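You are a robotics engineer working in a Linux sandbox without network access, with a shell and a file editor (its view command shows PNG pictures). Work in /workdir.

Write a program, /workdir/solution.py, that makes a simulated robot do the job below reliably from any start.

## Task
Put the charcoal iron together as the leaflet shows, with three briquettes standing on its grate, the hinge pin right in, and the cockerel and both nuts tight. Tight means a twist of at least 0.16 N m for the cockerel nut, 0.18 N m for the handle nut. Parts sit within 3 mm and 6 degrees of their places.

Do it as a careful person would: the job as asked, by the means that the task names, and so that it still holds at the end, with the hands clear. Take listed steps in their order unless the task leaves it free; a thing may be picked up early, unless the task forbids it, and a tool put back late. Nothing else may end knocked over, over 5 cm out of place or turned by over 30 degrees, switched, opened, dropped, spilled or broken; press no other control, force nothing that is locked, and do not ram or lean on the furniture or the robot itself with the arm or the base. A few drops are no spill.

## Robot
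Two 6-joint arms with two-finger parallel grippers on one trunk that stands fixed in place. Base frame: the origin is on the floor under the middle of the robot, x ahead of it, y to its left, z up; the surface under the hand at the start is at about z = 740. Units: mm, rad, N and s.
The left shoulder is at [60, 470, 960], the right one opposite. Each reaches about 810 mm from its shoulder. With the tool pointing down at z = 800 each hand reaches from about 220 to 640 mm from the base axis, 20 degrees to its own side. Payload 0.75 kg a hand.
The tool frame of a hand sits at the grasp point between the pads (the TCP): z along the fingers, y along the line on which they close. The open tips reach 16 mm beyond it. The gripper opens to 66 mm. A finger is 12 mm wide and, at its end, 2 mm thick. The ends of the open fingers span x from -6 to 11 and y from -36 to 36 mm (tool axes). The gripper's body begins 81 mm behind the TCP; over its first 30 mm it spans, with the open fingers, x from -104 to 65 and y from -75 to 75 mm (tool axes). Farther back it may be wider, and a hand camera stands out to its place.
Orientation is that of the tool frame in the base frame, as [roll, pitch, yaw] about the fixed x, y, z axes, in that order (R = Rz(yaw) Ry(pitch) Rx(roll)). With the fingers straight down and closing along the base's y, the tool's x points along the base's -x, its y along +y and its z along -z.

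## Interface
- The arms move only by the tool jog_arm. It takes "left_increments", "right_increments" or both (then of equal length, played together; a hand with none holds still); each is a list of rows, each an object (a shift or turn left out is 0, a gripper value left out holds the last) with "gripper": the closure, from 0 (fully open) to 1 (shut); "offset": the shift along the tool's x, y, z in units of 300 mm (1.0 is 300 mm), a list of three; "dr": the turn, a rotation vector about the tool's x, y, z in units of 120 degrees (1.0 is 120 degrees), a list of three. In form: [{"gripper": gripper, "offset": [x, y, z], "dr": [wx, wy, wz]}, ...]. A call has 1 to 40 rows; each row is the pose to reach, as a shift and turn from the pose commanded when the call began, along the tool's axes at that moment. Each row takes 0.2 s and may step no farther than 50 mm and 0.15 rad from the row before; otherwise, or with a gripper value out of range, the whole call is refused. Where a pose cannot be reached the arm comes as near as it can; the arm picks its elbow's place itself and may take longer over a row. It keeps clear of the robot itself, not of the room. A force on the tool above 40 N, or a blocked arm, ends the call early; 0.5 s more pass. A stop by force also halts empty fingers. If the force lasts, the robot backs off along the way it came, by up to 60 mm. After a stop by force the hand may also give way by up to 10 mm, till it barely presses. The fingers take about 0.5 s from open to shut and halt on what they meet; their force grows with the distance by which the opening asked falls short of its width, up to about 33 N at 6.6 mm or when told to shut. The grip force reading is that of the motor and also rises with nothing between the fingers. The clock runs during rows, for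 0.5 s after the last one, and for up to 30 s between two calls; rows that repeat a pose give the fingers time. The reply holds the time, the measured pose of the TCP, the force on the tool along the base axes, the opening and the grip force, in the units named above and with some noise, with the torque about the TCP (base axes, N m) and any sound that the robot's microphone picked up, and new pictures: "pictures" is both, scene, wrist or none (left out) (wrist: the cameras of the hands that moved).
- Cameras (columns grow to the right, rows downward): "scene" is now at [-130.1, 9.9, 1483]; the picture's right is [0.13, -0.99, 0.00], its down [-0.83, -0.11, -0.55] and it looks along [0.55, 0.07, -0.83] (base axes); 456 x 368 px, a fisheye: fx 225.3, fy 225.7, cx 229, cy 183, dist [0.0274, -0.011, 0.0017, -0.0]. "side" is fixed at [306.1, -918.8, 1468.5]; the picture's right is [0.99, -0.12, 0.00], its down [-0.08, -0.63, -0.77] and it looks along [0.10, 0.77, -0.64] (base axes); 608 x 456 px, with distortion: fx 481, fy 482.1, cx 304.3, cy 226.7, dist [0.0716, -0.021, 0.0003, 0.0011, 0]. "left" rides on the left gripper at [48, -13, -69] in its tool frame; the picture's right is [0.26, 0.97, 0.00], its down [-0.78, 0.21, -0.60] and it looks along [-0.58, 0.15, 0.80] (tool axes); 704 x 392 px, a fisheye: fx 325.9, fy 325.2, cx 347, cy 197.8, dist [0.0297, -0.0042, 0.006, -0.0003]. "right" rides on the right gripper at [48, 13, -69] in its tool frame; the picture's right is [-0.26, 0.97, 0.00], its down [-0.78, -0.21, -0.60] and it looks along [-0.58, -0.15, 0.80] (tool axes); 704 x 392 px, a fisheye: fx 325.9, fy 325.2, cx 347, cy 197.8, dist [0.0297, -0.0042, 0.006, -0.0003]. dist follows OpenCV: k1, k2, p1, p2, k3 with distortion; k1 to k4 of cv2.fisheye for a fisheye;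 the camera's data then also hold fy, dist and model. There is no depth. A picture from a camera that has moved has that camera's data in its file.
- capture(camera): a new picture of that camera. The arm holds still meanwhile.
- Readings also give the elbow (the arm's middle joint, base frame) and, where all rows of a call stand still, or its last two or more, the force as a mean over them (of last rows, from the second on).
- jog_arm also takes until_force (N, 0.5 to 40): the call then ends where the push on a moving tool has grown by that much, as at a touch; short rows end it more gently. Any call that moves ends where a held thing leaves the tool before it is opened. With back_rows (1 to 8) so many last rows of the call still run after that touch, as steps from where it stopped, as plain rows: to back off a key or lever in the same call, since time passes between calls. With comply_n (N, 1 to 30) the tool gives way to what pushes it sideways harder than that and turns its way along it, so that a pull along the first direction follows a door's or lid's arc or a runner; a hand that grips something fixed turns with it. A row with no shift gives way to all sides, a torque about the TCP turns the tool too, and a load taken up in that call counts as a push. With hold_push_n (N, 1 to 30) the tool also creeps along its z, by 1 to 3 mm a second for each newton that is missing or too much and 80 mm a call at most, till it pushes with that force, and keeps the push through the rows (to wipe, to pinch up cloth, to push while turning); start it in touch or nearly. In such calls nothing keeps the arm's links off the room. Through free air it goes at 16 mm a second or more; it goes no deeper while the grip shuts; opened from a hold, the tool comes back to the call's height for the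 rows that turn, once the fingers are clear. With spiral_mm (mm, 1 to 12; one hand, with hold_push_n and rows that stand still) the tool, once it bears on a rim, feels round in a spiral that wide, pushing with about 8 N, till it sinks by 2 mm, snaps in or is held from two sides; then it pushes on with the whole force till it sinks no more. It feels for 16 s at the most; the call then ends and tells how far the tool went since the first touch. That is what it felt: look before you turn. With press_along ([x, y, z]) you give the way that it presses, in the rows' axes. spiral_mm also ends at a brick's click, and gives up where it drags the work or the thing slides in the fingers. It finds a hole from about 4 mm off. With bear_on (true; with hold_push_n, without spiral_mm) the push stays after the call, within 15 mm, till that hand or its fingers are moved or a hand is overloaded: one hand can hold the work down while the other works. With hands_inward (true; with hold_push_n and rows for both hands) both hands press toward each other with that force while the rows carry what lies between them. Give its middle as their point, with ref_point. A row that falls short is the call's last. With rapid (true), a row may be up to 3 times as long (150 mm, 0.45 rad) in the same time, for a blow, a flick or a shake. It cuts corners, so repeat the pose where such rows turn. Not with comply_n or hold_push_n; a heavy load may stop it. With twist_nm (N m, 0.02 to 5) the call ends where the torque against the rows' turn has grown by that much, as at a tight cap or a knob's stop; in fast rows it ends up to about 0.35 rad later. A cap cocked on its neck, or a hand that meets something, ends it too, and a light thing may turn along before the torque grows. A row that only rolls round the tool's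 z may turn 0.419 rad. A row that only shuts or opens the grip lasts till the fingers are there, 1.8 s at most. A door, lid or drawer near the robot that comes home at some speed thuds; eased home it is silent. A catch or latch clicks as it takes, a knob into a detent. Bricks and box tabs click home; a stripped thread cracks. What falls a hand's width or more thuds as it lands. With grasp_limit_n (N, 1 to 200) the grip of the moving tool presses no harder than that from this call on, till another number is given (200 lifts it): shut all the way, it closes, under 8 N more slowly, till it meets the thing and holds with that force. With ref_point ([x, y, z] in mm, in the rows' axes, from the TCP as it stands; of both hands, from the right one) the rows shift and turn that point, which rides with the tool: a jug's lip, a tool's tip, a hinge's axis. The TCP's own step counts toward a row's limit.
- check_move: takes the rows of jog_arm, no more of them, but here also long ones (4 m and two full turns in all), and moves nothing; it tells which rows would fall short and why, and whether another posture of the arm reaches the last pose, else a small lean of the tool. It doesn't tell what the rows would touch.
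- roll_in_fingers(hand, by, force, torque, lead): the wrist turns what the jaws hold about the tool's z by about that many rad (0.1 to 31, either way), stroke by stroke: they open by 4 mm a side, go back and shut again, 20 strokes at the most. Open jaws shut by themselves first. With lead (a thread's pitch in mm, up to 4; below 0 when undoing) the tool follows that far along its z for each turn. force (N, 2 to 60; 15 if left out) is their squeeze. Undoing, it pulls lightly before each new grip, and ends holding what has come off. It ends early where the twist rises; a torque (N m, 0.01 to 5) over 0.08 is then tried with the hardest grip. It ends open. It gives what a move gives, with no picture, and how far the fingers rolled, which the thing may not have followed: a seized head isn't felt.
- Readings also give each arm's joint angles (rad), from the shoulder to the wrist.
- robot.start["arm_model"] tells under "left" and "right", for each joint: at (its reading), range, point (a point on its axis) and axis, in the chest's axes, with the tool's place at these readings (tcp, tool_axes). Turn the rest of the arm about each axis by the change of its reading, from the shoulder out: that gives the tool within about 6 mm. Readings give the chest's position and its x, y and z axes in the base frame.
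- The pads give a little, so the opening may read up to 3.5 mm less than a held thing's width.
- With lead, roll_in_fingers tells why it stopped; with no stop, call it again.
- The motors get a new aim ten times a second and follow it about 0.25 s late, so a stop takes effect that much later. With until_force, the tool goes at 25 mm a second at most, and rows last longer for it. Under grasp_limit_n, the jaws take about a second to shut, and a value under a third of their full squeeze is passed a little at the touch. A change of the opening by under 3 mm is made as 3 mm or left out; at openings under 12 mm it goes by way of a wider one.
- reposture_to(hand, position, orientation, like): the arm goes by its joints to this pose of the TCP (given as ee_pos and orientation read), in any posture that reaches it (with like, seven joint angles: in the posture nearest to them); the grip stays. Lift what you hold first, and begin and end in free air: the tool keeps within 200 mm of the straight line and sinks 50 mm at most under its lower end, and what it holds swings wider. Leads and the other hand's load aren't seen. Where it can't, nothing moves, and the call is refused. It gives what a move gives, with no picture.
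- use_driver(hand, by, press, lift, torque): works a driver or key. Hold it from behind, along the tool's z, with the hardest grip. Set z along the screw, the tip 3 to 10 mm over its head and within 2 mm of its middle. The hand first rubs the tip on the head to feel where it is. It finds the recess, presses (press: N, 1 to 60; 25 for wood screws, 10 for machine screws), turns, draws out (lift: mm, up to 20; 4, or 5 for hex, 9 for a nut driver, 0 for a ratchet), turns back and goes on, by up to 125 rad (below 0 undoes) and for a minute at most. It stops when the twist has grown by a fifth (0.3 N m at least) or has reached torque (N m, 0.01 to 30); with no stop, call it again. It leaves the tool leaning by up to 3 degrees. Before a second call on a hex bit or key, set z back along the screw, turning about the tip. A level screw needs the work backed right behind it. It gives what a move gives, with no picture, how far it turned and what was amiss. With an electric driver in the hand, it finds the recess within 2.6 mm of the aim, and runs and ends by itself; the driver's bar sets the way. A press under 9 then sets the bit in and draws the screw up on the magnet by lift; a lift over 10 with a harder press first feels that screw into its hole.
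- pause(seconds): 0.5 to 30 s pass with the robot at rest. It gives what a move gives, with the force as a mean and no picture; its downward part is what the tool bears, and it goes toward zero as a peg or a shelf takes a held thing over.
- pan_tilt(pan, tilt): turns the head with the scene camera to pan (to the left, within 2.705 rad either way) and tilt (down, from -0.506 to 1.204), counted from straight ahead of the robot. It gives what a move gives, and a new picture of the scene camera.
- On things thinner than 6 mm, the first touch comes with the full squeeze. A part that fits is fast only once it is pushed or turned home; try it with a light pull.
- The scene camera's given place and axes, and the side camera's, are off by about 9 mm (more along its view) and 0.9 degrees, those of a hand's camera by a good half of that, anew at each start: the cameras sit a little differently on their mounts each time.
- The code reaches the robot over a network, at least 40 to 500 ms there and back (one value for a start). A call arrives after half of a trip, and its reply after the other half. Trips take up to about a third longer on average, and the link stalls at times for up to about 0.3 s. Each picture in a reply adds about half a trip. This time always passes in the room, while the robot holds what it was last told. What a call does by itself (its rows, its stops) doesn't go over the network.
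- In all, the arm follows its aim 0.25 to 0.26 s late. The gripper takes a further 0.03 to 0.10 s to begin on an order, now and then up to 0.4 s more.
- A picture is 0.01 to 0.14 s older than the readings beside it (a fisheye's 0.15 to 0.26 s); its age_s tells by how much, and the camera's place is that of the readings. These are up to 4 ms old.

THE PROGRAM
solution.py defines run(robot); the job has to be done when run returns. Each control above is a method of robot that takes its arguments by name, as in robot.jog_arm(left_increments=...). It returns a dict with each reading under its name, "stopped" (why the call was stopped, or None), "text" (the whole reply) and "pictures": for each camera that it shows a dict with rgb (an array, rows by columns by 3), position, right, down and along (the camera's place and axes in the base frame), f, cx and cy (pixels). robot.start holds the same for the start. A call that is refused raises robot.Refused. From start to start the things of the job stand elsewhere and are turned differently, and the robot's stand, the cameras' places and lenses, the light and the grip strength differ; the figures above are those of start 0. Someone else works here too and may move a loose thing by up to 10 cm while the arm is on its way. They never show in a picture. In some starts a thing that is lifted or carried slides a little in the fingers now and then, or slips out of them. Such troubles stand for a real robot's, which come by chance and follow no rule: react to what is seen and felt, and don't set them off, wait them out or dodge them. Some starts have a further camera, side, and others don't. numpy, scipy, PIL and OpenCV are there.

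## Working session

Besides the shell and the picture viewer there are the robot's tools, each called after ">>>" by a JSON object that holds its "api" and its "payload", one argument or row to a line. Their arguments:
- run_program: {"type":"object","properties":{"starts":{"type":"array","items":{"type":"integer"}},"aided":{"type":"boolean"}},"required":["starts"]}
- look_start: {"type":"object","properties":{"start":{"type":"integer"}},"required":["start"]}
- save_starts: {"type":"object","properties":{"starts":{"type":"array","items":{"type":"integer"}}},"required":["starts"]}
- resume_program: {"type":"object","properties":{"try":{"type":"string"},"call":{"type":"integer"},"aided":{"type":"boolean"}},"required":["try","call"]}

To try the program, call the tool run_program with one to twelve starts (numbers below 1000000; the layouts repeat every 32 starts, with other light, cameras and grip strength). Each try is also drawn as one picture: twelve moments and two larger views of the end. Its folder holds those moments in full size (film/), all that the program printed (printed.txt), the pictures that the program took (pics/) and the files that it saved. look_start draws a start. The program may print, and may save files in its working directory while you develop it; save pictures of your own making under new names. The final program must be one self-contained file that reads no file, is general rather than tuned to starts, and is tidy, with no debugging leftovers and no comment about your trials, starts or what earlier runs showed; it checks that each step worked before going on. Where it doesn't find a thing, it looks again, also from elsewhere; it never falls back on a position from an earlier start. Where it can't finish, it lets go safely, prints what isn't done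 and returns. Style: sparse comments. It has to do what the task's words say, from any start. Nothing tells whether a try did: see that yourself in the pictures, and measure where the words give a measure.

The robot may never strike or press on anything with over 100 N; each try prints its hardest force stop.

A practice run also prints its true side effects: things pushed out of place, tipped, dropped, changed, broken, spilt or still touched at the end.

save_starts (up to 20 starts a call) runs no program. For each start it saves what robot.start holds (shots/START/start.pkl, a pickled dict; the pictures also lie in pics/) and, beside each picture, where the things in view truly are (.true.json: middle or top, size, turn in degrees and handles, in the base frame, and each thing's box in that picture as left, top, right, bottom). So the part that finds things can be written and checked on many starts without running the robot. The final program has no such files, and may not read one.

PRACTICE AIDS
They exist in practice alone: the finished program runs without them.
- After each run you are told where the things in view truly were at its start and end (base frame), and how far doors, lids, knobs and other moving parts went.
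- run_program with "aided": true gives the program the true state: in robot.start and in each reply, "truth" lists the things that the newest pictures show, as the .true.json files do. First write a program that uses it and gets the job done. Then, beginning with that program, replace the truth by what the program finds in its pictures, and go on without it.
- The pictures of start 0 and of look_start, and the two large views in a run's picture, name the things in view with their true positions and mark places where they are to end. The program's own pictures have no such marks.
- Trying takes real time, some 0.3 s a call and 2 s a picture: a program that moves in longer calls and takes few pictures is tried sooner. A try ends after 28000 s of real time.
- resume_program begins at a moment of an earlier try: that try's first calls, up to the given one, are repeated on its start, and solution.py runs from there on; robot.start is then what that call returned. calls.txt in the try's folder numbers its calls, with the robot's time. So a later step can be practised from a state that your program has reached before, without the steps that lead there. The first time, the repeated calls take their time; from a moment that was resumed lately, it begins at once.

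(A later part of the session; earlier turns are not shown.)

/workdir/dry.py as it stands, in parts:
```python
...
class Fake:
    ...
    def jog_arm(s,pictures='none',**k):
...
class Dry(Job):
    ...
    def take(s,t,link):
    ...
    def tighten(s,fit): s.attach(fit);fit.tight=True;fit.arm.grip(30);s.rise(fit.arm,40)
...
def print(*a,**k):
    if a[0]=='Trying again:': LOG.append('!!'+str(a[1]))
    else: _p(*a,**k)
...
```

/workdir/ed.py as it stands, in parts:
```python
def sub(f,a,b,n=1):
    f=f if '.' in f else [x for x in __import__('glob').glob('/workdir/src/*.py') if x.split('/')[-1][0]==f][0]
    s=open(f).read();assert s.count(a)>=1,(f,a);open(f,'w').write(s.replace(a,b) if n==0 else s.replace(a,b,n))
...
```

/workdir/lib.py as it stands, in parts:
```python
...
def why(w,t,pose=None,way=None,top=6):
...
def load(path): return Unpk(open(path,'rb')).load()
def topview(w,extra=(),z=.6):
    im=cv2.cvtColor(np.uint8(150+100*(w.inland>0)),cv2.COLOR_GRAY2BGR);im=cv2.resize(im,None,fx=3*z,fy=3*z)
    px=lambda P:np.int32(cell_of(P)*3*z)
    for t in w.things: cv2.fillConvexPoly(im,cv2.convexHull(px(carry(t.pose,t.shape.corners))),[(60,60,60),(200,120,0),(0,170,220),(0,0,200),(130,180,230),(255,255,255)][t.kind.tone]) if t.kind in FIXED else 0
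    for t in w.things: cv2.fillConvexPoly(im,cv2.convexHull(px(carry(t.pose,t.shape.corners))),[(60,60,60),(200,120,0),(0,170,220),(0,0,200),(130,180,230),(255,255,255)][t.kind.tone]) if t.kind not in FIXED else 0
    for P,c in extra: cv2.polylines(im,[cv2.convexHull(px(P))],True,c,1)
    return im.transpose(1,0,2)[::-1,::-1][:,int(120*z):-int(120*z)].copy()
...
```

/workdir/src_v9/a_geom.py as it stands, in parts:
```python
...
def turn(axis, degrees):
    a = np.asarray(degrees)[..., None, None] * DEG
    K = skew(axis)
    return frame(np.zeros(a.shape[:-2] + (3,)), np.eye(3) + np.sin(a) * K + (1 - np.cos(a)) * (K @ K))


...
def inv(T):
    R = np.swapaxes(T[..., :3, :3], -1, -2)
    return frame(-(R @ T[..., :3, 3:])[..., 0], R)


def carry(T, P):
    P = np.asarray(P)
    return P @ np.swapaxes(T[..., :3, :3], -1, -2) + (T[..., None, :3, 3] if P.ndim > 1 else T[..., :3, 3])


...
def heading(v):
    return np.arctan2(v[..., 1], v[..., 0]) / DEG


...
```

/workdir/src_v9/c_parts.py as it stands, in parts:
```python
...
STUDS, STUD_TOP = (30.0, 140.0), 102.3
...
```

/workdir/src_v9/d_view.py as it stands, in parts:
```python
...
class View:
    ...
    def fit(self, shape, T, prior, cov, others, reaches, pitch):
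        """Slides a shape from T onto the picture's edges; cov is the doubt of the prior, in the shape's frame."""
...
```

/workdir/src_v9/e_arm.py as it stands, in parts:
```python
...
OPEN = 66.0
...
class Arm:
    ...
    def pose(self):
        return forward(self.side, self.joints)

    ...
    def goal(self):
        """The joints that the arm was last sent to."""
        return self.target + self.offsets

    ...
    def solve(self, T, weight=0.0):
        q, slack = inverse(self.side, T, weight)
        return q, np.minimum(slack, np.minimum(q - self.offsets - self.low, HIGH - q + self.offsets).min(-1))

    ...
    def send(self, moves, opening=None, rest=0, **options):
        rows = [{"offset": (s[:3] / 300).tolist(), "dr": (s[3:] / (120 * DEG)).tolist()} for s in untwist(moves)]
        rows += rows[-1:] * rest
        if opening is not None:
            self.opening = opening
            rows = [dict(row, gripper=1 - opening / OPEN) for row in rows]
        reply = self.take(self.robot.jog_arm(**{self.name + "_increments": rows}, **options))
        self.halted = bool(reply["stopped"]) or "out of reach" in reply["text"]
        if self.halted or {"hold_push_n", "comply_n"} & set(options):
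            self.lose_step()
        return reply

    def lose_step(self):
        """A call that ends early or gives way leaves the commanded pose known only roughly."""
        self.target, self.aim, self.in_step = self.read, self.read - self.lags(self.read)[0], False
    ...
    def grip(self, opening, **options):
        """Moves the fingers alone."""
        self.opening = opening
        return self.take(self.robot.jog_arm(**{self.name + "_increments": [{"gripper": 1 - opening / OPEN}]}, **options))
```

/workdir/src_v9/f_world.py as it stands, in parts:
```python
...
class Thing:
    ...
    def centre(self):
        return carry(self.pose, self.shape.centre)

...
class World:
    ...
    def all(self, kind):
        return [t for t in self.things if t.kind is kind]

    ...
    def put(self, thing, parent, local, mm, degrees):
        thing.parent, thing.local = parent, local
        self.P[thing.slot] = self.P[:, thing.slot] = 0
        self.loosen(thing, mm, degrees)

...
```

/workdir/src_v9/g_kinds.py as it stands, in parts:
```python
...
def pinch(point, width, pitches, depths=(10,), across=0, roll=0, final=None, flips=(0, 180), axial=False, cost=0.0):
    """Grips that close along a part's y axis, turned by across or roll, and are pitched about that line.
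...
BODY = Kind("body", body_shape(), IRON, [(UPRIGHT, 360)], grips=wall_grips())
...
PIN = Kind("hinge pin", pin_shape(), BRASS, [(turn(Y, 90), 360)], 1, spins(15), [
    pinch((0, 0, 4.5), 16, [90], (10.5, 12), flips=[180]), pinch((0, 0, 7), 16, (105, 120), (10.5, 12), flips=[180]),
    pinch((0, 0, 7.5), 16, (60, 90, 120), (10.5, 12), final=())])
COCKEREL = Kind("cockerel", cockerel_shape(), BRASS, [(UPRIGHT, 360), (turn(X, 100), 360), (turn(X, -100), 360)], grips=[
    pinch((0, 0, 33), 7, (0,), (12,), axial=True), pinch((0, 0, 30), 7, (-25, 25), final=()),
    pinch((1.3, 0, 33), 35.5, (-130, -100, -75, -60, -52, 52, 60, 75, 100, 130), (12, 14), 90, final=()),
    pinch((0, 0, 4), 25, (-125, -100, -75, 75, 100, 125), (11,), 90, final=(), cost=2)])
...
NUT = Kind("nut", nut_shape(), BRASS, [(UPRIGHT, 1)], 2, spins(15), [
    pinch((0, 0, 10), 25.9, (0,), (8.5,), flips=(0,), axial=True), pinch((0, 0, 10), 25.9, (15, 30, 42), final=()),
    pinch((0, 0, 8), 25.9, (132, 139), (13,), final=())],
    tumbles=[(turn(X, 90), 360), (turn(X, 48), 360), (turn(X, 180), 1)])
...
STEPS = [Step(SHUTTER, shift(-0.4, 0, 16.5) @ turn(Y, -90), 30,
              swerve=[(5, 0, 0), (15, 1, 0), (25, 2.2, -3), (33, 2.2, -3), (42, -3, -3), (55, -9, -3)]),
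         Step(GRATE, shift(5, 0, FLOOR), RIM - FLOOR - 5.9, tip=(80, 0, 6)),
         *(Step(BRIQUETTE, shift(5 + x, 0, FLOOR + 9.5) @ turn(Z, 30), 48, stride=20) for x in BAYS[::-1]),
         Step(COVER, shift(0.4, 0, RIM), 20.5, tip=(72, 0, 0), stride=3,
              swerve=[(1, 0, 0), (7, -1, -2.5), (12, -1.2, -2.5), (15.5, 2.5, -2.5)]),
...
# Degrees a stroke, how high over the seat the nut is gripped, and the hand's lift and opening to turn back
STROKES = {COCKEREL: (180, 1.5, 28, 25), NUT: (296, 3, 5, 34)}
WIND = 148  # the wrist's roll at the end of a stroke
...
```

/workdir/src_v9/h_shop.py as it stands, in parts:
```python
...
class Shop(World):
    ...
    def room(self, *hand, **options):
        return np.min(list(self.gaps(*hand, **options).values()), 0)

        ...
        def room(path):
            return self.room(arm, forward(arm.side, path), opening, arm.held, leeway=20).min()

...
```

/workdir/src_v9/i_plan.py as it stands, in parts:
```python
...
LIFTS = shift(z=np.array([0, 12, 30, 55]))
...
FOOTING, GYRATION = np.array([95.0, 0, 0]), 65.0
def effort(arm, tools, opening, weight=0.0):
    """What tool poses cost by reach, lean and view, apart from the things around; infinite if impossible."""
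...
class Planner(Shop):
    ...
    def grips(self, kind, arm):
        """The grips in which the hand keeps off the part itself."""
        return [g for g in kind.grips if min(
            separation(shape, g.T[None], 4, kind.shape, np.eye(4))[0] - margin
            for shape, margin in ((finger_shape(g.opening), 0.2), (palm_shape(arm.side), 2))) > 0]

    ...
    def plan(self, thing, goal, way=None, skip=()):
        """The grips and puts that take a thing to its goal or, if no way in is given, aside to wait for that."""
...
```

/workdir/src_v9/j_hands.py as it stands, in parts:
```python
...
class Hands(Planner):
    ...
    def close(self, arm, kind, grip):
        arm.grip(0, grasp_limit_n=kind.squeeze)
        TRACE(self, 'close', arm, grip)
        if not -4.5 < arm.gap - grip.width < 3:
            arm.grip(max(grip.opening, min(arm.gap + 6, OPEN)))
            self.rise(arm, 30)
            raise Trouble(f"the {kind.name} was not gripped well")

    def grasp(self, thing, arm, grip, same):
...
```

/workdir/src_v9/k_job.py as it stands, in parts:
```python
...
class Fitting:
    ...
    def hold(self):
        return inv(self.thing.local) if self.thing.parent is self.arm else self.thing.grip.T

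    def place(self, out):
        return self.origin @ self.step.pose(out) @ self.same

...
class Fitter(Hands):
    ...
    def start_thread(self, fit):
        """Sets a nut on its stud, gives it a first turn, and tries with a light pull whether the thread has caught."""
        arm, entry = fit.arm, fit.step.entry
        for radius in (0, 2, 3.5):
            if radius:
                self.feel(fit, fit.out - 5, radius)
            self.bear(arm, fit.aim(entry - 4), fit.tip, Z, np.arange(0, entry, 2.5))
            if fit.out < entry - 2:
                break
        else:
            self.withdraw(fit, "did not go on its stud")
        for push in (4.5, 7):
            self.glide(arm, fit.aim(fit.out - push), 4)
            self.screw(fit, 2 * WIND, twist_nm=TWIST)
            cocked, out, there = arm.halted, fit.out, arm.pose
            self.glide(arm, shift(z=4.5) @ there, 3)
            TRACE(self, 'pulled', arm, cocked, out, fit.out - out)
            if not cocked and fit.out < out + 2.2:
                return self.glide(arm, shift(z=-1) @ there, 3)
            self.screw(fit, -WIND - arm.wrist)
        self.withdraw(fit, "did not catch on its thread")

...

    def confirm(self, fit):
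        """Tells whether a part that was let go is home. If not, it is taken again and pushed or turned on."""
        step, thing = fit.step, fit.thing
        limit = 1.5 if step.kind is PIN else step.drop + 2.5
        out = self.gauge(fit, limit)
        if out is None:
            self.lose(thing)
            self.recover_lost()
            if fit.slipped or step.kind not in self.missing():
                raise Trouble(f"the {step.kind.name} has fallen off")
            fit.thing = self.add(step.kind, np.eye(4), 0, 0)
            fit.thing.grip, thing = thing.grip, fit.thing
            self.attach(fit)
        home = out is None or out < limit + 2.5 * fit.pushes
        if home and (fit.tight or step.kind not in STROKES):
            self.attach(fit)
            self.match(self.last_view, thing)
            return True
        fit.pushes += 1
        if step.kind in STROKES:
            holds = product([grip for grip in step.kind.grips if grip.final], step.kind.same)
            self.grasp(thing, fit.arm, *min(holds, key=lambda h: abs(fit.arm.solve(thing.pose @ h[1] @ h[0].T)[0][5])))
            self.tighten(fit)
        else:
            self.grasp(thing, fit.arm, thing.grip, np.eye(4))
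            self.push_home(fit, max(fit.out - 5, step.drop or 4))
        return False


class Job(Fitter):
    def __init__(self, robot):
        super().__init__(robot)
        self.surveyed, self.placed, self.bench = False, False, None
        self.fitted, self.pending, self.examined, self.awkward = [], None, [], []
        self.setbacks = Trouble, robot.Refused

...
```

```bash
cd /workdir; cat lib.py; cat devtail.py; ls runs | tail -12
```

```text
import pickle,json,glob,time,os,sys
from plot import plot,grid
for f in sorted(glob.glob('/workdir/src/*.py')): exec(compile(open(f).read(),f,'exec'))
def TRACE(*a): pass
np.set_printoptions(linewidth=200,suppress=True,precision=2)
TR=pickle.load(open('/workdir/truth0.pkl','rb'))
def gam(im,g=.6): return (255*(im/255.)**g).astype(np.uint8)
def pack(ims,path='/workdir/v/a.png',W=1900):
    rows=[[]];w=0
    for i in ims:
        if w+i.shape[1]>W and rows[-1]: rows.append([]);w=0
        rows[-1].append(i);w+=i.shape[1]
    R=[np.hstack([cv2.copyMakeBorder(i,0,max(j.shape[0] for j in r)-i.shape[0],0,0,0) for i in r]) for r in rows]
    W=max(r.shape[1] for r in R)
    cv2.imwrite(path,np.vstack([cv2.copyMakeBorder(r,0,0,0,W-r.shape[1],0) for r in R]))
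def rpose(r,h): return frame(r[h+'_ee_pos'],Rotation.from_euler('xyz',r[h+'_orientation']).as_matrix())
TN={'body':'charcoal iron body','lid':'iron lid','grate':'fire grate','briquette':'charcoal briquette','shutter':'air shutter','hinge pin':'hinge pin','cockerel':'cockerel nut','short sleeve':'short sleeve','long sleeve':'long sleeve','shield':'heat shield','handle':'wooden handle','nut':'handle nut'}
def draw(w,v,z=1.,things=None,g=.7):
    im=cv2.resize(gam(v.rgb,g)[...,::-1],None,fx=z,fy=z,interpolation=cv2.INTER_CUBIC);b=inv(w.camera(v))
    im=(im*(.6+.4/255*cv2.resize(v.free,im.shape[1::-1]))[...,None]).astype(np.uint8)
    for t in things or w.things:
        T=b@t.pose;e=(v.whole if t.parent is v.arm else v).edges_of(t.shape,T,[(o.shape,b@o.pose) for o in w.things if o is not t],pitch=3);uv=v.project(carry(T,e.P))
        for (x,y),r in zip((uv+.5)*z-.5,e.rim): cv2.circle(im,(int(x*16),int(y*16)),10,((0,0,255) if r else (0,255,0)) if t in v.seen else (255,0,0),-1,16,4)
    return im[::-1,::-1].copy()
def report(w,st):
    out=[];A=[];B=[]
    near=lambda t:min((np.array(x['centre']) for x in TR[st%32] if x['name']==TN.get(t.kind.name)),key=lambda c:norm(c-t.centre))
    ts=[t for t in w.things if t.kind.name in TN]
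    D=np.array([t.centre-near(t) for t in ts]);C=np.array([np.r_[t.centre[:2]-[450,0],300] for t in ts])/300;ok=norm(D,axis=1)<18
    M=np.linalg.lstsq(C[ok],D[ok],rcond=None)[0];R=D-C@M
    for k in [k for f in FAMILIES for k in f]:
        if len(w.all(k))<k.count: out.append(f'MISSING {k.name}')
        for t in w.all(k):
            if t in ts:
                d=R[ts.index(t)]
                out.append(f"{k.name[:3]}{100*getattr(t,'rating',0):.0f}"+(f' {np.round(d,0)}' if norm(d)>2.5 and not(k is NUT and norm(d)>30) else ''))
    return ' '.join(out)+f' off {M[2].round()}'
def load_log(run):
    L=pickle.load(open(f'/workdir/runs/{run}/log.pkl','rb'))
    fs={k:sorted(glob.glob(f'/workdir/runs/{run}/pics/*_{k}.png')) for k in('left','right','scene','side')}
    for l in L:
        for k,p in l['reply']['pictures'].items(): p['file']=fs[k].pop(0) if fs[k] else None
    return L
def with_rgb(l):
    r=dict(l['reply']);r['pictures']={k:dict(p,rgb=cv2.imread(p['file'])[...,::-1].copy()) for k,p in r['pictures'].items()};return r
def survey_log(run,n=14):
    L=load_log(run);w=Planner(SimpleNamespace(start=L[0]['reply']));V=[]
    for l in L[1:]:
        for k in l['reply']['pictures']:
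            if k in('left','right') and len(V)<n:
                a=w.arms[k=='right'];a.take(with_rgb(l));V.append(w.open_view(a))
    return w,V

class Pk(pickle.Pickler):
    def persistent_id(s,o):
        if isinstance(o,Kind): return 'K',o.name
        if isinstance(o,Shape):
            return next(('S',k.name) for k in KINDS if k.shape is o)
        if isinstance(o,View) or type(o).__name__=='Recorder': return 'N',''
        if isinstance(o,Grip) and id(o) in GRIPID: return 'G',GRIPID[id(o)]
class Unpk(pickle.Unpickler):
    def find_class(s,m,n): return globals()[n] if n in('Job','Planner','Arm','Thing','Grip') else Job if n=='Dry' else super().find_class(m,n)
    def persistent_load(s,p):
        K={k.name:k for k in KINDS}
        return K[p[1]] if p[0]=='K' else K[p[1]].shape if p[0]=='S' else K[p[1][0]].grips[p[1][1]] if p[0]=='G' else None
KINDS=[k for f in FAMILIES for k in f]+[STAND,LEAFLET]
GRIPID={id(g):(k.name,i) for k in KINDS for i,g in enumerate(k.grips)}
def dump(w,path):
    for a in w.arms: a.reply=dict(a.reply,pictures={})
    Pk(open(path,'wb')).dump(w)
def why(w,t,pose=None,way=None,top=6):
    pose=t.pose if pose is None else pose;k=t.kind;rows=[]
    for arm in w.arms:
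        for g in w.grips(k,arm):
            if way is not None and not g.final: continue
            c=effort(arm,pose@k.same@g.T,g.opening,k.weight)
            for s in np.argsort(c)[:24]:
                if np.isfinite(c[s]):
                    e,gaps=w.hindrance(arm,t,pose@k.same[s],g,LIFTS if way is None else way,())
                    worst=sorted(gaps.items(),key=lambda x:x[1])[:2]
                    rows.append((c[s]+e if np.isfinite(e) else 99-min(gaps.values(),default=-50),f"{arm.name[0]} g{k.grips.index(g)} w{g.width} lean{angle((pose@k.same[s]@g.T)[:3,2],-Z):.0f} c{c[s]:.1f} e{e:.1f} "+' '.join(f"{'table' if o is None else 'platform' if o is PLATFORM else o.kind.name}{v:.1f}" for o,v in worst)))
    print(' ',k.name,carry(pose,k.shape.centre).round(),len(rows),'options');[print('    ',r[1]) for r in sorted(rows)[:top]]
def load(path): return Unpk(open(path,'rb')).load()
def topview(w,extra=(),z=.6):
    im=cv2.cvtColor(np.uint8(150+100*(w.inland>0)),cv2.COLOR_GRAY2BGR);im=cv2.resize(im,None,fx=3*z,fy=3*z)
    px=lambda P:np.int32(cell_of(P)*3*z)
    for t in w.things: cv2.fillConvexPoly(im,cv2.convexHull(px(carry(t.pose,t.shape.corners))),[(60,60,60),(200,120,0),(0,170,220),(0,0,200),(130,180,230),(255,255,255)][t.kind.tone]) if t.kind in FIXED else 0
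    for t in w.things: cv2.fillConvexPoly(im,cv2.convexHull(px(carry(t.pose,t.shape.corners))),[(60,60,60),(200,120,0),(0,170,220),(0,0,200),(130,180,230),(255,255,255)][t.kind.tone]) if t.kind not in FIXED else 0
    for P,c in extra: cv2.polylines(im,[cv2.convexHull(px(P))],True,c,1)
    return im.transpose(1,0,2)[::-1,::-1][:,int(120*z):-int(120*z)].copy()
class Unpk2(Unpk):
    def persistent_load(s,p): return globals()[p[1]] if p[0]=='C' else KINDS[[k.name for k in KINDS].index(p[1][0])].grips[0] if p[0]=='G' else super().persistent_load(p)
def loadck(run,n): return Unpk2(open(f'/workdir/runs/{run}/ck/{n}.pkl','rb')).load()
def rectify(v,T,xs,ys,z,k=8):
    x,y=np.meshgrid(np.arange(xs[0],xs[1],1/k),np.arange(ys[1],ys[0],-1/k));uv=v.project(carry(T,np.dstack([x,y,0*x+z]).reshape(-1,3))).reshape(*x.shape,2)
    im=cv2.remap(gam(v.rgb)[...,::-1].copy(),np.float32(uv),None,cv2.INTER_CUBIC)
    for a in range(int(np.ceil(xs[0]/10))*10,xs[1],10): cv2.line(im,((a-xs[0])*k,0),((a-xs[0])*k,12),(0,0,255));cv2.putText(im,str(a),((a-xs[0])*k+2,24),0,.45,(0,0,255))
    for a in range(int(np.ceil(ys[0]/10))*10,ys[1],10): cv2.line(im,(0,(ys[1]-a)*k),(12,(ys[1]-a)*k),(0,0,255));cv2.putText(im,str(a),(14,(ys[1]-a)*k),0,.45,(0,0,255))
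    return im
class Unpk3(Unpk2):
    def persistent_load(s,p): return STEPS[p[1]] if p[0]=='T' else [k for k in KINDS if k.name==p[1][0]][0].grips[p[1][1]] if p[0]=='G' else super().persistent_load(p)
    def find_class(s,m,n): return globals()[n] if n=='Fitting' else super().find_class(m,n)
def loadck(run,n):
    w=Unpk3(open(f'/workdir/runs/{run}/ck/{n}.pkl','rb')).load();w.__dict__.setdefault('screens',[]);return w
def cks(run): return sorted(int(os.path.basename(f)[:-4]) for f in glob.glob(f'/workdir/runs/{run}/ck/*.pkl'))
def pictures(w,L,a,b):
    "yields (n,arm) with the logged reply taken, for the calls a<n<=b that have a picture"
    for l in L:
        if a<l['n']<=b:
            r=with_rgb(l)
            for arm in w.arms: arm.take(r)
            for k in r['pictures']:
                if k in('left','right'): yield l['n'],w.arms[k=='right']


# ---- dev only
import pickle,os,time,glob,json,traceback
cv2.setNumThreads(1)
np.set_printoptions(linewidth=200,suppress=True,precision=1)
class Recorder:
    def __init__(s,robot,n=0):
        s.robot=robot;s.start=robot.start;s.Refused=robot.Refused;s.n=n;s.log=[];s.keep('start',{},robot.start)
    def keep(s,name,kw,r):
        s.last=r;r=dict(r);r['pictures']={k:{a:b for a,b in p.items() if a!='rgb'} for k,p in r.get('pictures',{}).items()}
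        s.log.append(dict(n=s.n,name=name,kw=kw,reply=r))
    def __getattr__(s,name):
        def f(**kw):
            s.n+=1;r=getattr(s.robot,name)(**kw);s.keep(name,kw,r);return r
        return f
    def save(s): pickle.dump(s.log,open('log.pkl','wb'))
KINDS=[k for f in FAMILIES for k in f]+[STAND,LEAFLET]
GRIPID={id(g):(k.name,i) for k in KINDS for i,g in enumerate(k.grips)}
class Pk(pickle.Pickler):
    def persistent_id(s,o):
        if isinstance(o,Kind): return 'K',o.name
        if isinstance(o,Step): return 'T',STEPS.index(o)
        if isinstance(o,type) and issubclass(o,Exception): return 'N',''
        if isinstance(o,Shape): return next(('S',k.name) for k in KINDS if k.shape is o)
        if isinstance(o,(View,Recorder)): return 'N',''
        if isinstance(o,Grip) and id(o) in GRIPID: return 'G',GRIPID[id(o)]
        if isinstance(o,type) and o.__name__ in('Job','Arm','Thing','Grip','Fitting'): return 'C',o.__name__
class Unpk(pickle.Unpickler):
    def persistent_load(s,p):
        K={k.name:k for k in KINDS}
        return STEPS[p[1]] if p[0]=='T' else K[p[1]] if p[0]=='K' else K[p[1]].shape if p[0]=='S' else K[p[1][0]].grips[min(p[1][1],len(K[p[1][0]].grips)-1)] if p[0]=='G' else globals()[p[1]] if p[0]=='C' else None
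def draw(w,v,z=1.,g=.7):
    im=cv2.resize((255*(v.rgb/255.)**g).astype(np.uint8)[...,::-1],None,fx=z,fy=z,interpolation=cv2.INTER_CUBIC);b=inv(w.camera(v))
    for t in w.things:
        if t.kind in FIXED or norm(carry(b,t.centre))>330: continue
        T=b@t.pose;e=(v.whole if t.parent is v.arm else v).edges_of(t.shape,T,[(o.shape,b@o.pose) for o in w.things if o is not t],pitch=5);uv=v.project(carry(T,e.P))
        for (x,y),r in zip((uv+.5)*z-.5,e.rim): cv2.circle(im,(int(x*16),int(y*16)),10,((0,0,255) if r else (0,255,0)) if t in v.seen else (255,0,0),-1,16,4)
    return im[::-1,::-1].copy()
def fmt(a):
    if isinstance(a,Arm): return f"{a.name[0]} gap{a.gap:.1f} F{a.force.round()}"
    if isinstance(a,Thing): return a.kind.name+str(a.centre.round())
    if isinstance(a,Grip): return f"w{a.width}"
    if isinstance(a,(float,np.floating)): return f"{a:.1f}"
    return str(a)
def say(*a):
    print(f"{R.n} {R.last['time']:.0f}s",*[fmt(x) for x in a],file=LOG,flush=True)
def ckname(r): return f"{r['time']:.0f}_{r['left_ee_pos'][0]:.0f}_{r['right_ee_pos'][0]:.0f}"
class Stop(Exception): pass
def TRACE(w,what,*a):
    if what=='step':
        for arm in w.arms: arm.reply=dict(arm.reply,pictures={})
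        w.call=R.n;w.sig=np.r_[R.last['time'],R.last['left_ee_pos'],R.last['right_ee_pos']]
        os.makedirs('ck',exist_ok=True);Pk(open(f'ck/{R.n}.pkl','wb')).dump(w);np.save(f'ck/{R.n}.npy',w.sig)
        say('== CK',len(w.fitted),f'cpu{time.process_time():.0f}')
        if len(w.fitted)>=STOP_AT: raise Stop
        if STOP_HELD and len(w.fitted)>=STOP_AT-1 and any(a.held and a.held.grip.final for a in w.arms): raise Stop
    elif what=='look':
        v,wanted,seen=a;os.makedirs('dbg',exist_ok=True)
        cv2.imwrite(f'dbg/{R.n:04d}.jpg',draw(w,v,1.5),[cv2.IMWRITE_JPEG_QUALITY,88])
        ts=list(wanted)+[t for t in [v.arm.held] if t and t not in wanted]
        say('look',v.arm.name[0],*[f"{t.kind.name}:{v.seen[t].score:.2f}/{v.seen[t].share:.2f}{v.seen[t].error[:3]}{v.seen[t].error[3:]/DEG}" if t in v.seen else t.kind.name+':-' for t in ts])
    elif what=='watch':
        f=a[0];d=inv(f.base.pose@f.place(f.step.entry+6.5)@inv(f.same)@f.step.tip)@f.thing.pose@inv(f.same)@f.step.tip;d=untwist(d);say('watch',d[:3],d[3:]/DEG)
    elif what=='identify': say('identify missing',[k.name for k in w.missing()])
    elif what=='plan': say('plan',a[0],' '.join(f"{l.arm.name[0]}{angle((l.pose@l.grip.T)[:3,2],-Z):.0f}@{carry(l.pose,a[0].shape.centre)[:2].round()}" for l in a[1]) if a[1] else 'NONE')
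    elif what=='drags':
        at=lambda T:f"{carry(T,FOOTING)[:2].round()}{heading(T[:,0]):.0f}"
        say('drags',at(a[0].pose),*[f"{d.arm.name[0]}{d.grip.T[:2,3].round()}n{len(d.path)}->{at(d.path[-1])}c{int(d.crowd).bit_count()}" for d in a[1]])
    elif what=='dragged':
        at=lambda T:f"{carry(T,FOOTING)[:2].round()}{heading(T[:,0]):.0f}"
        say('dragged',at(a[0].pose),'hand',at(a[2]),'plan',at(a[1].path[-1]))
    elif what=='drag': say(what,a[0],a[0].miss(),untwist(inv(forward(a[0].side,a[0].goal))@a[0].pose)[3:]/DEG,a[0].reply['stopped'])
    elif what=='seated': say(what,a[0],a[1][:3],a[1][3:]/DEG,f'score{a[2].score:.2f} n{a[2].count:.0f} share{a[2].share:.2f}')
    else: say(what,*a)
_print=print
def print(*a,**k):
    if 'file' in k: return _print(*a,**k)
    _print(f"{R.n} {R.last['time']:.0f}s",*a);say('!!',*a)
def run(robot):
    global R,LOG
    LOG=open('trace.txt','w');R=Recorder(robot);job=None
    if robot.start['time']>5:
        r=robot.start;sig=np.r_[r['time'],r['left_ee_pos'],r['right_ee_pos']]
        fs=sorted(glob.glob('/workdir/runs/*/ck/*.npy'),key=os.path.getmtime)[::-1]
        f=min(fs,key=lambda f:norm((np.load(f)-sig)*([.02]+[1]*6)).round(1));_print('resume',f[14:],norm(np.load(f)-sig).round(1))
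        job=Unpk(open(f[:-3]+'pkl','rb')).load();R.n=job.call;job.setbacks=Trouble,robot.Refused;job.screens=[];[(t.__dict__.setdefault('fumbles',0),t.__dict__.setdefault('pads',t.grip and inv(t.local)@t.grip.pads)) for t in job.things]
        for a in job.arms: a.robot=R;a.take(dict(r,pictures={}));a.drag=DRAG.copy() if '016_' in f else a.drag;a.sag=a.sag*('016_' not in f)
    try:
        job=job or Job(R);done=job.work();job.retire();_print('FINISHED' if done else 'GAVE UP')
    except Stop: pass
    except Exception: say(traceback.format_exc());_print(traceback.format_exc()[-400:])
    finally: R.save();_print('fitted',len(job.fitted),'calls',R.n,'t',R.last['time'],'cpu',round(time.process_time()))
031_start1
031_start14
031_start3
031_start9
032_start166
032_start172
032_start180
032_start190
033_start192
033_start193
033_start194
033_start195
```

```bash
cd /workdir; export OMP_NUM_THREADS=1; python3 - <<'E'
import pickle,glob,collections,re
C=collections.Counter()
for f in sorted(glob.glob('runs/03[023]_*/log.pkl')):
    L=pickle.load(open(f,'rb'))
    for l in L:
        kw=l['kw']
        rows=kw.get('left_increments') or kw.get('right_increments')
        if rows and 'offset' not in rows[0]:
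            C[re.sub(r'[\d.]+','#',str(l['reply']['stopped'])), 'out of reach' in l['reply']['text']]+=1
for k,v in C.items(): print(v,k)
E
for n in 5 8 15 21 23 26 29 30; do grep -A1 "^$n FAIL" dry_s0.txt dry_s1.txt | tail -1 | rev | cut -c1-700 | rev; echo; done
```

```text
1170 ('None', False)
1 ('stopped in row # (right hand): the force on the tool passed its limit at # N (the readings are from after the stop); the commanded pose is now the measured one', False)







bash: rev: command not found
bash: rev: command not found
bash: rev: command not found
bash: rev: command not found
bash: rev: command not found
bash: rev: command not found
bash: rev: command not found
bash: rev: command not found
bash: rev: command not found
bash: rev: command not found
bash: rev: command not found
bash: rev: command not found
bash: rev: command not found
bash: rev: command not found
bash: rev: command not found
bash: rev: command not found
```

```bash
cd /workdir; python3 - <<'E'
for f in ('dry_s0.txt','dry_s1.txt'):
    L=open(f).read().split('\n')
    for i,l in enumerate(L):
        if 'FAIL' in l: print(l[:30],'...',L[i+1][-650:],'\n')
E
ls -la dry_s0.txt src_v9 src_v8 | head -40
```

```text
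5 FAIL at 0 sim436 calls192 cp ... [297.   1. 746.] [0. 0. 1.] | shutt:r35 r55 | !!SLIP shutter [388.   0. 746.] [0. 0. 1.] | shutt:r25 r25 r35 r55 | shutt:r25 r25 r35 r55 | shutt:r35 r55 | !!SLIP shutter [439. -91. 746.] [0. 0. 1.] | shutt:r0 r0 r35 r55 | shutt:r0 r0 r35 r55 | shutt:r35 r55 | !!SLIP shutter [485. -42. 746.] [0. 0. 1.] | shutt:r20 r20 r35 r55 | !!SLIP shutter [425.  63. 746.] [0. 0. 1.] | shutt:l25 l25 r45 r45 | shutt:l25 l25 r45 r45 | shutt:r45 r45 | !!SLIP shutter [554. 115. 746.] [0. 0. 1.] | shutt:l25 l25 r35 r55 | shutt:l25 l25 r35 r55 | shutt:r35 r55 | !!SLIP shutter [310. -44. 746.] [0. 0. 1.] | shutt:r35 r55 | !!SLIP shutter [264. -37. 746.] [0. 0. 1.] 

8 FAIL at 4 sim729 calls303 cp ...  | briqu:l0 l0 | briqu:l30 l30 l0 l0 | !!SLIP briquette [739. 497. 756.] [0. 1. 0.] | briqu:NONE | !!no way was found to bring the briquette to its seat | briqu:NONE | !!no way was found to bring the briquette to its seat | D359,170,57 | D368,149,81 | briqu:NONE | !!no way was found to bring the briquette to its seat | D343,86,81 | briqu:NONE | !!no way was found to bring the briquette to its seat | D388,108,36 | briqu:NONE | !!no way was found to bring the briquette to its seat | long :r30 r30 | long :r30 r30 | D390,49,-23 | briqu:NONE | !!no way was found to bring the briquette to its seat | D428,157,32 | !!there is no room to grip the body 

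15 FAIL at 5 sim667 calls283 c ... r45 | shutt:r45 r45 | shutt:r45 r45 | grate:l0 l0 | grate:l0 l0 | briqu:l0 l0 | briqu:l0 l0 | briqu:l30 l30 l0 l0 | briqu:l30 l30 l0 l0 | briqu:l0 l0 | briqu:l0 l0 | briqu:l15 l15 l0 l0 | briqu:l15 l15 | lid:l0 l0 | !!SLIP lid [282. 292. 791.] [0. 0. 1.] | lid:NONE | !!no way was found to bring the lid to its seat | lid:NONE | !!no way was found to bring the lid to its seat | D305,67,62 | D351,107,29 | lid:NONE | !!no way was found to bring the lid to its seat | D341,72,66 | lid:NONE | !!no way was found to bring the lid to its seat | D379,61,20 | D330,22,3 | D328,31,-2 | D327,29,-1 | lid:NONE | !!no way was found to bring the lid to its seat 

21 FAIL at 3 sim645 calls258 c ...  lid:l0 l0 | D313,0,44 | D315,71,93 | shutt:r25 r65 | shutt:r25 r65 | grate:l0 l0 | grate:l0 l0 | briqu:l30 l30 l0 l0 | briqu:l30 l30 l0 l0 | briqu:l0 l0 | briqu:l0 l0 | briqu:l30 l30 l0 l0 | !!SLIP briquette [672. 217. 756.] [0. 1. 0.] | briqu:NONE | !!no way was found to bring the briquette to its seat | briqu:NONE | !!no way was found to bring the briquette to its seat | D368,110,75 | briqu:NONE | !!no way was found to bring the briquette to its seat | D319,61,20 | D367,38,-22 | briqu:NONE | !!no way was found to bring the briquette to its seat | D302,27,-74 | D316,24,-90 | briqu:NONE | !!no way was found to bring the briquette to its seat 

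23 FAIL at 5 sim829 calls345 c ... ] [0. 0. 1.] | briqu:l0 l0 | briqu:l0 l0 | briqu:l0 l0 | briqu:l0 l0 | lid:l0 l0 | !!SLIP lid [320. 425. 791.] [0. 0. 1.] | lid:NONE | !!no way was found to bring the lid to its seat | lid:NONE | !!no way was found to bring the lid to its seat | D420,72,2 | D375,59,-19 | lid:NONE | !!no way was found to bring the lid to its seat | D312,37,-84 | D348,47,-104 | lid:NONE | !!no way was found to bring the lid to its seat | D427,138,147 | D391,129,86 | lid:NONE | !!no way was found to bring the lid to its seat | D476,123,0 | D447,73,-29 | lid:NONE | !!no way was found to bring the lid to its seat | D371,22,-31 | !!there is no room to grip the body 

26 FAIL at 11 sim1213 calls521 ... 30 l0 l0 | short:l30 l30 l0 l0 | short:l0 l0 | short:l0 l0 | shiel:r15 r15 | shiel:r15 r15 | long :r0 r0 | !!SLIP long sleeve [423. -37. 748.] [0. 1. 0.] | long :NONE | !!no way was found to bring the long sleeve to its seat | long :NONE | !!no way was found to bring the long sleeve to its seat | long :NONE | !!no way was found to bring the long sleeve to its seat | long :NONE | !!no way was found to bring the long sleeve to its seat | long :NONE | !!no way was found to bring the long sleeve to its seat | long :NONE | !!no way was found to bring the long sleeve to its seat | long :NONE | !!no way was found to bring the long sleeve to its seat 

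29 FAIL at 10 sim1351 calls589 ... 5 | !!SLIP shield [ 600. -164.  741.] [0. 0. 1.] | shiel:NONE | !!no way was found to bring the shield to its seat | shiel:NONE | !!no way was found to bring the shield to its seat | D320,-104,83 | shiel:NONE | !!no way was found to bring the shield to its seat | D399,0,90 | D373,21,93 | D364,-81,107 | shiel:NONE | !!no way was found to bring the shield to its seat | D319,-39,105 | shiel:NONE | !!no way was found to bring the shield to its seat | handl:r0 r0 | handl:r0 r0 | D316,6,103 | D413,-78,115 | shiel:NONE | !!no way was found to bring the shield to its seat | D343,-9,126 | shiel:NONE | !!no way was found to bring the shield to its seat 

30 FAIL at 7 sim1041 calls466  ... ocke:r25 r25 l0 l0 | cocke:l0 l0 | !!SLIP cockerel [380. 151. 748.] [ 0.  -1.  -0.2] | cocke:NONE | !!no way was found to bring the cockerel to its seat | cocke:NONE | !!no way was found to bring the cockerel to its seat | cocke:NONE | !!no way was found to bring the cockerel to its seat | D454,82,46 | cocke:l0 l0 | !!SLIP cockerel [416. 143. 748.] [ 0.  -1.  -0.2] | D444,71,48 | cocke:NONE | !!no way was found to bring the cockerel to its seat | D524,111,36 | D490,81,32 | D474,83,35 | D411,34,40 | D404,42,45 | cocke:NONE | !!no way was found to bring the cockerel to its seat | cocke:NONE | !!no way was found to bring the cockerel to its seat 

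-rw-r--r-- 1 agent agent 5392 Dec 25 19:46 dry_s0.txt

src_v8:
total 156
drwxr-xr-x  2 agent agent  4096 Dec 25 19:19 .
drwxr-xr-x 20 agent agent  4096 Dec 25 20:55 ..
-rw-r--r--  1 agent agent  2502 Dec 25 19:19 a_geom.py
-rw-r--r--  1 agent agent  6378 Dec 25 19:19 b_shape.py
-rw-r--r--  1 agent agent  8118 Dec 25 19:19 c_parts.py
-rw-r--r--  1 agent agent 12018 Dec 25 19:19 d_view.py
-rw-r--r--  1 agent agent 11495 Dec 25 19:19 e_arm.py
-rw-r--r--  1 agent agent 17199 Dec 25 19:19 f_world.py
-rw-r--r--  1 agent agent  8359 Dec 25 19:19 g_kinds.py
-rw-r--r--  1 agent agent 13163 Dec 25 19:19 h_shop.py
-rw-r--r--  1 agent agent 17276 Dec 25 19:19 i_plan.py
-rw-r--r--  1 agent agent  8606 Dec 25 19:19 j_hands.py
-rw-r--r--  1 agent agent 22311 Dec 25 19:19 k_job.py

src_v9:
total 156
drwxr-xr-x  2 agent agent  4096 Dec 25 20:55 .
drwxr-xr-x 20 agent agent  4096 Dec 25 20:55 ..
-rw-r--r--  1 agent agent  2502 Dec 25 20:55 a_geom.py
-rw-r--r--  1 agent agent  6378 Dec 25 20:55 b_shape.py
-rw-r--r--  1 agent agent  8187 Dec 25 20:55 c_parts.py
-rw-r--r--  1 agent agent 12018 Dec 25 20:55 d_view.py
-rw-r--r--  1 agent agent 11495 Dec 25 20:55 e_arm.py
-rw-r--r--  1 agent agent 17402 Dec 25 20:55 f_world.py
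-rw-r--r--  1 agent agent  8413 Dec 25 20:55 g_kinds.py
-rw-r--r--  1 agent agent 14961 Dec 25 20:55 h_shop.py
-rw-r--r--  1 agent agent 17276 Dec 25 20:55 i_plan.py
-rw-r--r--  1 agent agent  8693 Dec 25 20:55 j_hands.py
-rw-r--r--  1 agent agent 22942 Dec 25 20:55 k_job.py
```

```bash
cd /workdir; export OMP_NUM_THREADS=1; python3 - <<'E'
from ed import *
sub('g','STROKES = {COCKEREL: (180, 1.5, 28, 25)','STROKES = {COCKEREL: (180, 1.5, 38, 21)')
sub('g','''    pinch((0, 0, 4.5), 16, [90], (10.5, 12), flips=[180]), pinch((0, 0, 7), 16, (105, 120), (10.5, 12), flips=[180]),
    pinch((0, 0, 7.5), 16, (60, 90, 120), (10.5, 12), final=())])''','''    pinch((0, 0, 4.5), 16, [90], (11.7, 13), flips=[180]), pinch((0, 0, 7), 16, (105, 120), (11.7, 13), flips=[180]),
    pinch((0, 0, 7.5), 16, (60, 90, 120), (11.7, 13), final=())])''')
sub('e','''        reply = self.take(self.robot.jog_arm(**{self.name + "_increments": rows}, **options))
        self.halted = bool(reply["stopped"]) or "out of reach" in reply["text"]
        if self.halted or {"hold_push_n", "comply_n"} & set(options):
            self.lose_step()
        return reply

    def lose_step(self):
        """A call that ends early or gives way leaves the commanded pose known only roughly."""''','''        self.jog(rows, **options)

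    def jog(self, rows, **options):
        reply = self.take(self.robot.jog_arm(**{self.name + "_increments": rows}, **options))
        self.halted = bool(reply["stopped"]) or "out of reach" in reply["text"]
        if self.halted:
            self.lose_step()

    def lose_step(self):
        """A call that ends early leaves the commanded pose known only roughly."""''')
sub('e','''        return self.take(self.robot.jog_arm(**{self.name + "_increments": [{"gripper": 1 - opening / OPEN}]}, **options))''',
'''        self.jog([{"gripper": 1 - opening / OPEN}], **options)''')
sub('j','if not -4.5 < arm.gap - grip.width < 3:','if arm.halted or not -4.5 < arm.gap - grip.width < 3:')
sub('k','''            if fit.out < entry - 2:
                break''','''            if fit.out < entry - 2 + radius / 3:
                break''')
sub('k','''            holds = product([grip for grip in step.kind.grips if grip.final], step.kind.same)
            self.grasp(thing, fit.arm, *min(holds, key=lambda h: abs(fit.arm.solve(thing.pose @ h[1] @ h[0].T)[0][5])))
            self.tighten(fit)
''','''            self.retake_nut(fit)
            self.tighten(fit)
''')
sub('k','''    def confirm(self, fit):''','''    def retake_nut(self, fit):
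        """Takes hold of a nut that stands on its stud, where the fingers have room and the wrist can turn."""
        def cost(hold):
            tools = LIFTS @ thing.pose @ hold[1] @ hold[0].T
            cramped = max(2 - self.room(arm, tools, hold[0].release, skip=[thing]).min(), 0)
            return abs(arm.solve(tools[0])[0][5]) + cramped + self.failures[arm, hold[0]]

        arm, thing, out = fit.arm, fit.thing, fit.out
        fit.same = turn(Z, heading((inv(fit.place(0)) @ thing.local)[:, 0])) @ fit.same
        self.put(thing, fit.base, fit.place(out), (0.3, 0.3, 1), (0.1, 0.1, 5))
        self.grasp(thing, arm, *min(product([g for g in thing.kind.grips if g.final], thing.kind.same), key=cost))

    def confirm(self, fit):''')
sub('k','self.setbacks = Trouble, robot.Refused','self.setbacks = Trouble, ValueError, robot.Refused')
E
grep -n "hold_push_n\|comply_n\|\.send(\|= arm.grip\|self.force\|\.force" src/*.py; grep -n "def heading" -A4 src/a_geom.py; cat src/a_geom.py
```

```text
src/e_arm.py:95:        self.gap, self.force = float(value("finger_gap")), value("wrist_force")
src/e_arm.py:159:            self.send(inv(T[0]) @ T[1:], opening, rest * last, pictures=pictures if last else "none", **options)
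src/e_arm.py:218:        self.send(turn(Z, degrees * np.arange(1, n + 1) / n), rest=rest, **options)
80:def heading(v):
81-    return np.arctan2(v[..., 1], v[..., 0]) / DEG
82-
83-
84-def wrap(degrees):
"""Assembles the charcoal iron with two arms, guided by the cameras on the hands.

The parts' edges are fitted in the pictures, and one Kalman filter follows the parts' poses together with
the errors of the arms' joints and camera mounts. Lengths are in mm, poses are 4 x 4 matrices.
"""
import copy
from collections import Counter
from contextlib import suppress
from functools import lru_cache
from itertools import islice, product
from types import SimpleNamespace

import cv2
import numpy as np
from scipy.ndimage import minimum_filter, uniform_filter
from scipy.spatial import ConvexHull
from scipy.spatial.transform import Rotation

DEG = np.pi / 180
X, Y, Z = np.eye(3)
TABLE = 740.0
norm = np.linalg.norm


class Trouble(Exception):
    """A step did not work."""


# Geometry

def unit(v):
    return v / (norm(v, axis=-1, keepdims=True) + 1e-12)


def frame(p=(0, 0, 0), R=None):
    T = np.zeros(np.shape(p)[:-1] + (4, 4)) + np.eye(4)
    T[..., :3, 3] = p
    if R is not None:
        T[..., :3, :3] = R
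    return T


def shift(x=0.0, y=0.0, z=0.0):
    return frame(np.stack(np.broadcast_arrays(x, y, z), -1))


def skew(v):
    return np.array([[0, -v[2], v[1]], [v[2], 0, -v[0]], [-v[1], v[0], 0]])


def turn(axis, degrees):
    a = np.asarray(degrees)[..., None, None] * DEG
    K = skew(axis)
    return frame(np.zeros(a.shape[:-2] + (3,)), np.eye(3) + np.sin(a) * K + (1 - np.cos(a)) * (K @ K))


def twist(v):
    return frame(v[..., :3], Rotation.from_rotvec(v[..., 3:]).as_matrix())


def untwist(T):
    return np.concatenate([T[..., :3, 3], Rotation.from_matrix(T[..., :3, :3]).as_rotvec()], -1)


def inv(T):
    R = np.swapaxes(T[..., :3, :3], -1, -2)
    return frame(-(R @ T[..., :3, 3:])[..., 0], R)


def carry(T, P):
    P = np.asarray(P)
    return P @ np.swapaxes(T[..., :3, :3], -1, -2) + (T[..., None, :3, 3] if P.ndim > 1 else T[..., :3, 3])


def adjoint(T):
    R = T[:3, :3]
    return np.block([[R, skew(T[:3, 3]) @ R], [np.zeros((3, 3)), R]])


def heading(v):
    return np.arctan2(v[..., 1], v[..., 0]) / DEG


def wrap(degrees):
    return (degrees + 180) % 360 - 180


def angle(a, b):
    return np.arccos(np.clip((unit(a) * unit(b)).sum(-1), -1, 1)) / DEG


def blend(A, B, t):
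    return A @ twist(untwist(inv(A) @ B) * np.asarray(t)[..., None])


def spread(mm, degrees):
    return np.diag(np.r_[np.broadcast_to(mm, 3), np.broadcast_to(degrees, 3) * DEG] ** 2)


def mesh(*ranges):
    return [a.ravel() for a in np.meshgrid(*ranges, indexing="ij")]
```

```bash
cd /workdir; export OMP_NUM_THREADS=1; (python3 dry.py 5,7,8,10 0 > d0.txt 2>&1 &  python3 dry.py 11,13,14,16 0 > d1.txt 2>&1; wait); cat d0.txt d1.txt | cut -c1-300
```

```text
5 OK sim1245 calls542 cpu42 {'put handle': 1, 'drag': 5, 'put shutter': 1, 'put briquette': 3, 'put cockerel': 2, 'watch': 1, 'put nut': 1} [('hin', 200, 41)]
7 OK sim1112 calls488 cpu31 {'put handle': 1, 'drag': 5, 'put shutter': 1, 'put briquette': 1, 'put short sleeve': 1, 'watch': 1, 'put cockerel': 1} [('hin', 176, 37)]
   LIMIT left -0.03 hinge pin
8 FAIL at 15 sim1440 calls618 cpu69 {'put shutter': 2, 'put handle': 1, 'drag': 9, 'put briquette': 1, 'put short sleeve': 3, 'put long sleeve': 1, 'watch': 1, 'put cockerel': 2} [('hin', 168, 42)]
    shutt:r20 r20 | shutt:r20 r20 | handl:l0 l0 | handl:l0 l0 | D449,144,-100 | D411,99,-29 | D405,97,-26 | shutt:r20 r20 l45 l45 | shutt:r20 r20 l45 l45 | shutt:l45 l45 | shutt:l45 l45 | grate:l0 l0 | grate:l0 l0 | briqu:l15 l15 | briqu:l15 l15 | briqu:l0 l0 | briqu:l0 l0 | briqu:l30 l30 l0 l0 | br
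10 OK sim1301 calls558 cpu51 {'put handle': 2, 'put shutter': 1, 'put lid': 1, 'drag': 4, 'put briquette': 1, 'put long sleeve': 2, 'watch': 1, 'put cockerel': 2} [('hin', 208, 36)]
   LIMIT left -0.03 cockerel
11 OK sim1163 calls484 cpu35 {'put short sleeve': 1, 'drag': 4, 'watch': 1, 'put cockerel': 1, 'put long sleeve': 1, 'put nut': 1} [('hin', 184, 37)]
13 OK sim1480 calls640 cpu53 {'put lid': 1, 'put handle': 1, 'drag': 5, 'put shutter': 1, 'put briquette': 2, 'put short sleeve': 3, 'watch': 1, 'put cockerel': 3, 'put long sleeve': 1, 'put nut': 2} [('hin', 200, 40)]
14 OK sim1444 calls616 cpu53 {'put short sleeve': 4, 'put long sleeve': 1, 'drag': 5, 'put briquette': 1, 'watch': 1, 'put cockerel': 3, 'put handle': 1, 'put nut': 2} [('hin', 200, 39)]
16 OK sim1157 calls502 cpu45 {'put grate': 1, 'put lid': 1, 'put handle': 1, 'drag': 4, 'put briquette': 2, 'watch': 1, 'put cockerel': 1} [('hin', 176, 35)]
```

```bash
cd /workdir; export OMP_NUM_THREADS=1; grep -A1 FAIL d0.txt | tail -1; python3 - <<'E'
exec(open('/workdir/lib.py').read())
w=load('dw/8.pkl')
print(len(w.fitted),[ (t.kind.name,t.centre.round()) for t in w.things if t.parent is None])
b=w.all(BODY)[0];print(carry(b.pose,FOOTING),heading(b.pose[:,0]))
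for t in w.all(NUT):
    if t.parent is None: why(w,t)
cv2.imwrite('v/a.png',topview(w))
E
```

```text
    shutt:r20 r20 | shutt:r20 r20 | handl:l0 l0 | handl:l0 l0 | D449,144,-100 | D411,99,-29 | D405,97,-26 | shutt:r20 r20 l45 l45 | shutt:r20 r20 l45 l45 | shutt:l45 l45 | shutt:l45 l45 | grate:l0 l0 | grate:l0 l0 | briqu:l15 l15 | briqu:l15 l15 | briqu:l0 l0 | briqu:l0 l0 | briqu:l30 l30 l0 l0 | briqu:l30 l30 l0 l0 | briqu:l0 l0 | briqu:l0 l0 | lid:l0 l0 | lid:l0 l0 | short:r15 r15 | short:r15 r15 | long :r30 r30 | long :r30 r30 | D380,-16,-25 | D389,-27,-29 | D378,-24,-29 | hinge:NONE | !!no way was found to bring the hinge pin to its seat | hinge:NONE | !!no way was found to bring the hinge pin to its seat | D469,34,-24 | D435,7,-31 | D385,-25,-25 | hinge:r0 r15 | hinge:r0 r15 | cocke:r20 r30 r40 r60 r0 r0 | cocke:r20 r30 r40 r60 r0 r0 | cocke:r40 r60 r0 r0 | cocke:r40 r60 r0 r0 | cocke:r0 r0 | cocke:r0 r0 | short:r0 r0 r45 r45 r15 r15 | short:r0 r0 r45 r45 r15 r15 | short:r0 r0 | short:r0 r0 | short:r45 r45 r15 r15 | short:r45 r45 r15 r15 | short:r15 r15 | short:r15 r15 | shiel:r15 r15 | shiel:r15 r15 | long :r0 r0 | long :r0 r0 | long :r15 r15 | long :r15 r15 | handl:l15 l15 | handl:l15 l15 | nut:r0 r0 | nut:r0 r0 | nut:NONE | !!no way was found to bring the nut to its seat
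15 [('body', array([390., -27., 788.])), ('board', array([ 404., -231.,  752.])), ('stand', array([ 565., -160.,  749.])), ('nut', array([ 610., -420.,  747.])), ('leaflet', array([788.,   0., 874.]))]
[385.86 -24.84 740.  ] -23.679835480837788
  nut [ 610. -420.  747.] 112 options
     r g1 w25.9 lean15 c0.4 e0.1 table2.9 board35.5
     r g1 w25.9 lean15 c0.4 e0.1 table2.9 board35.4
     r g1 w25.9 lean15 c0.4 e0.1 table2.9 board35.5
     r g1 w25.9 lean15 c0.4 e0.1 table2.9 board35.5
     r g1 w25.9 lean15 c0.4 e0.1 table2.9 leaflet28.0
     r g0 w25.9 lean0 c0.4 e0.2 table2.5 board39.9
```

```bash
cd /workdir; export OMP_NUM_THREADS=1; python3 - <<'E'
exec(open('/workdir/lib.py').read())
w=load('dw/8.pkl')
b=w.all(BODY)[0]
t=[t for t in w.all(NUT) if t.parent is None][0]
step=STEPS[15];goal=b.pose@step.seat;way=b.pose@step.way@inv(goal)
print(goal[:3,3],STUDS,STUD_TOP,step.entry)
why(w,t,goal,way)
for arm in w.arms:
    for g in w.grips(NUT,arm):
        if g.final:
            T=goal@NUT.same@g.T
            print(arm.name,g.T[2,2].round(2),effort(arm,T,g.opening).min().round(2),arm.solve(way[-1]@T)[1].max().round(3),arm.solve(T)[1].max().round(3))
print(w.margin,w.plan(t,goal,way))
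E
```

```text
[427.07 -42.91 904.  ] (30.0, 140.0) 102.3 16.5
  nut [427. -43. 911.] 23 options
     r g0 w25.9 lean0 c0.6 einf 
     r g0 w25.9 lean0 c0.6 einf 
     r g0 w25.9 lean0 c0.6 einf 
     r g0 w25.9 lean0 c0.6 einf 
     r g0 w25.9 lean0 c0.6 einf 
     r g0 w25.9 lean0 c0.6 einf 
left -1.0 inf -0.63 -0.514
right -1.0 0.61 0.01 0.138
-1 None
```

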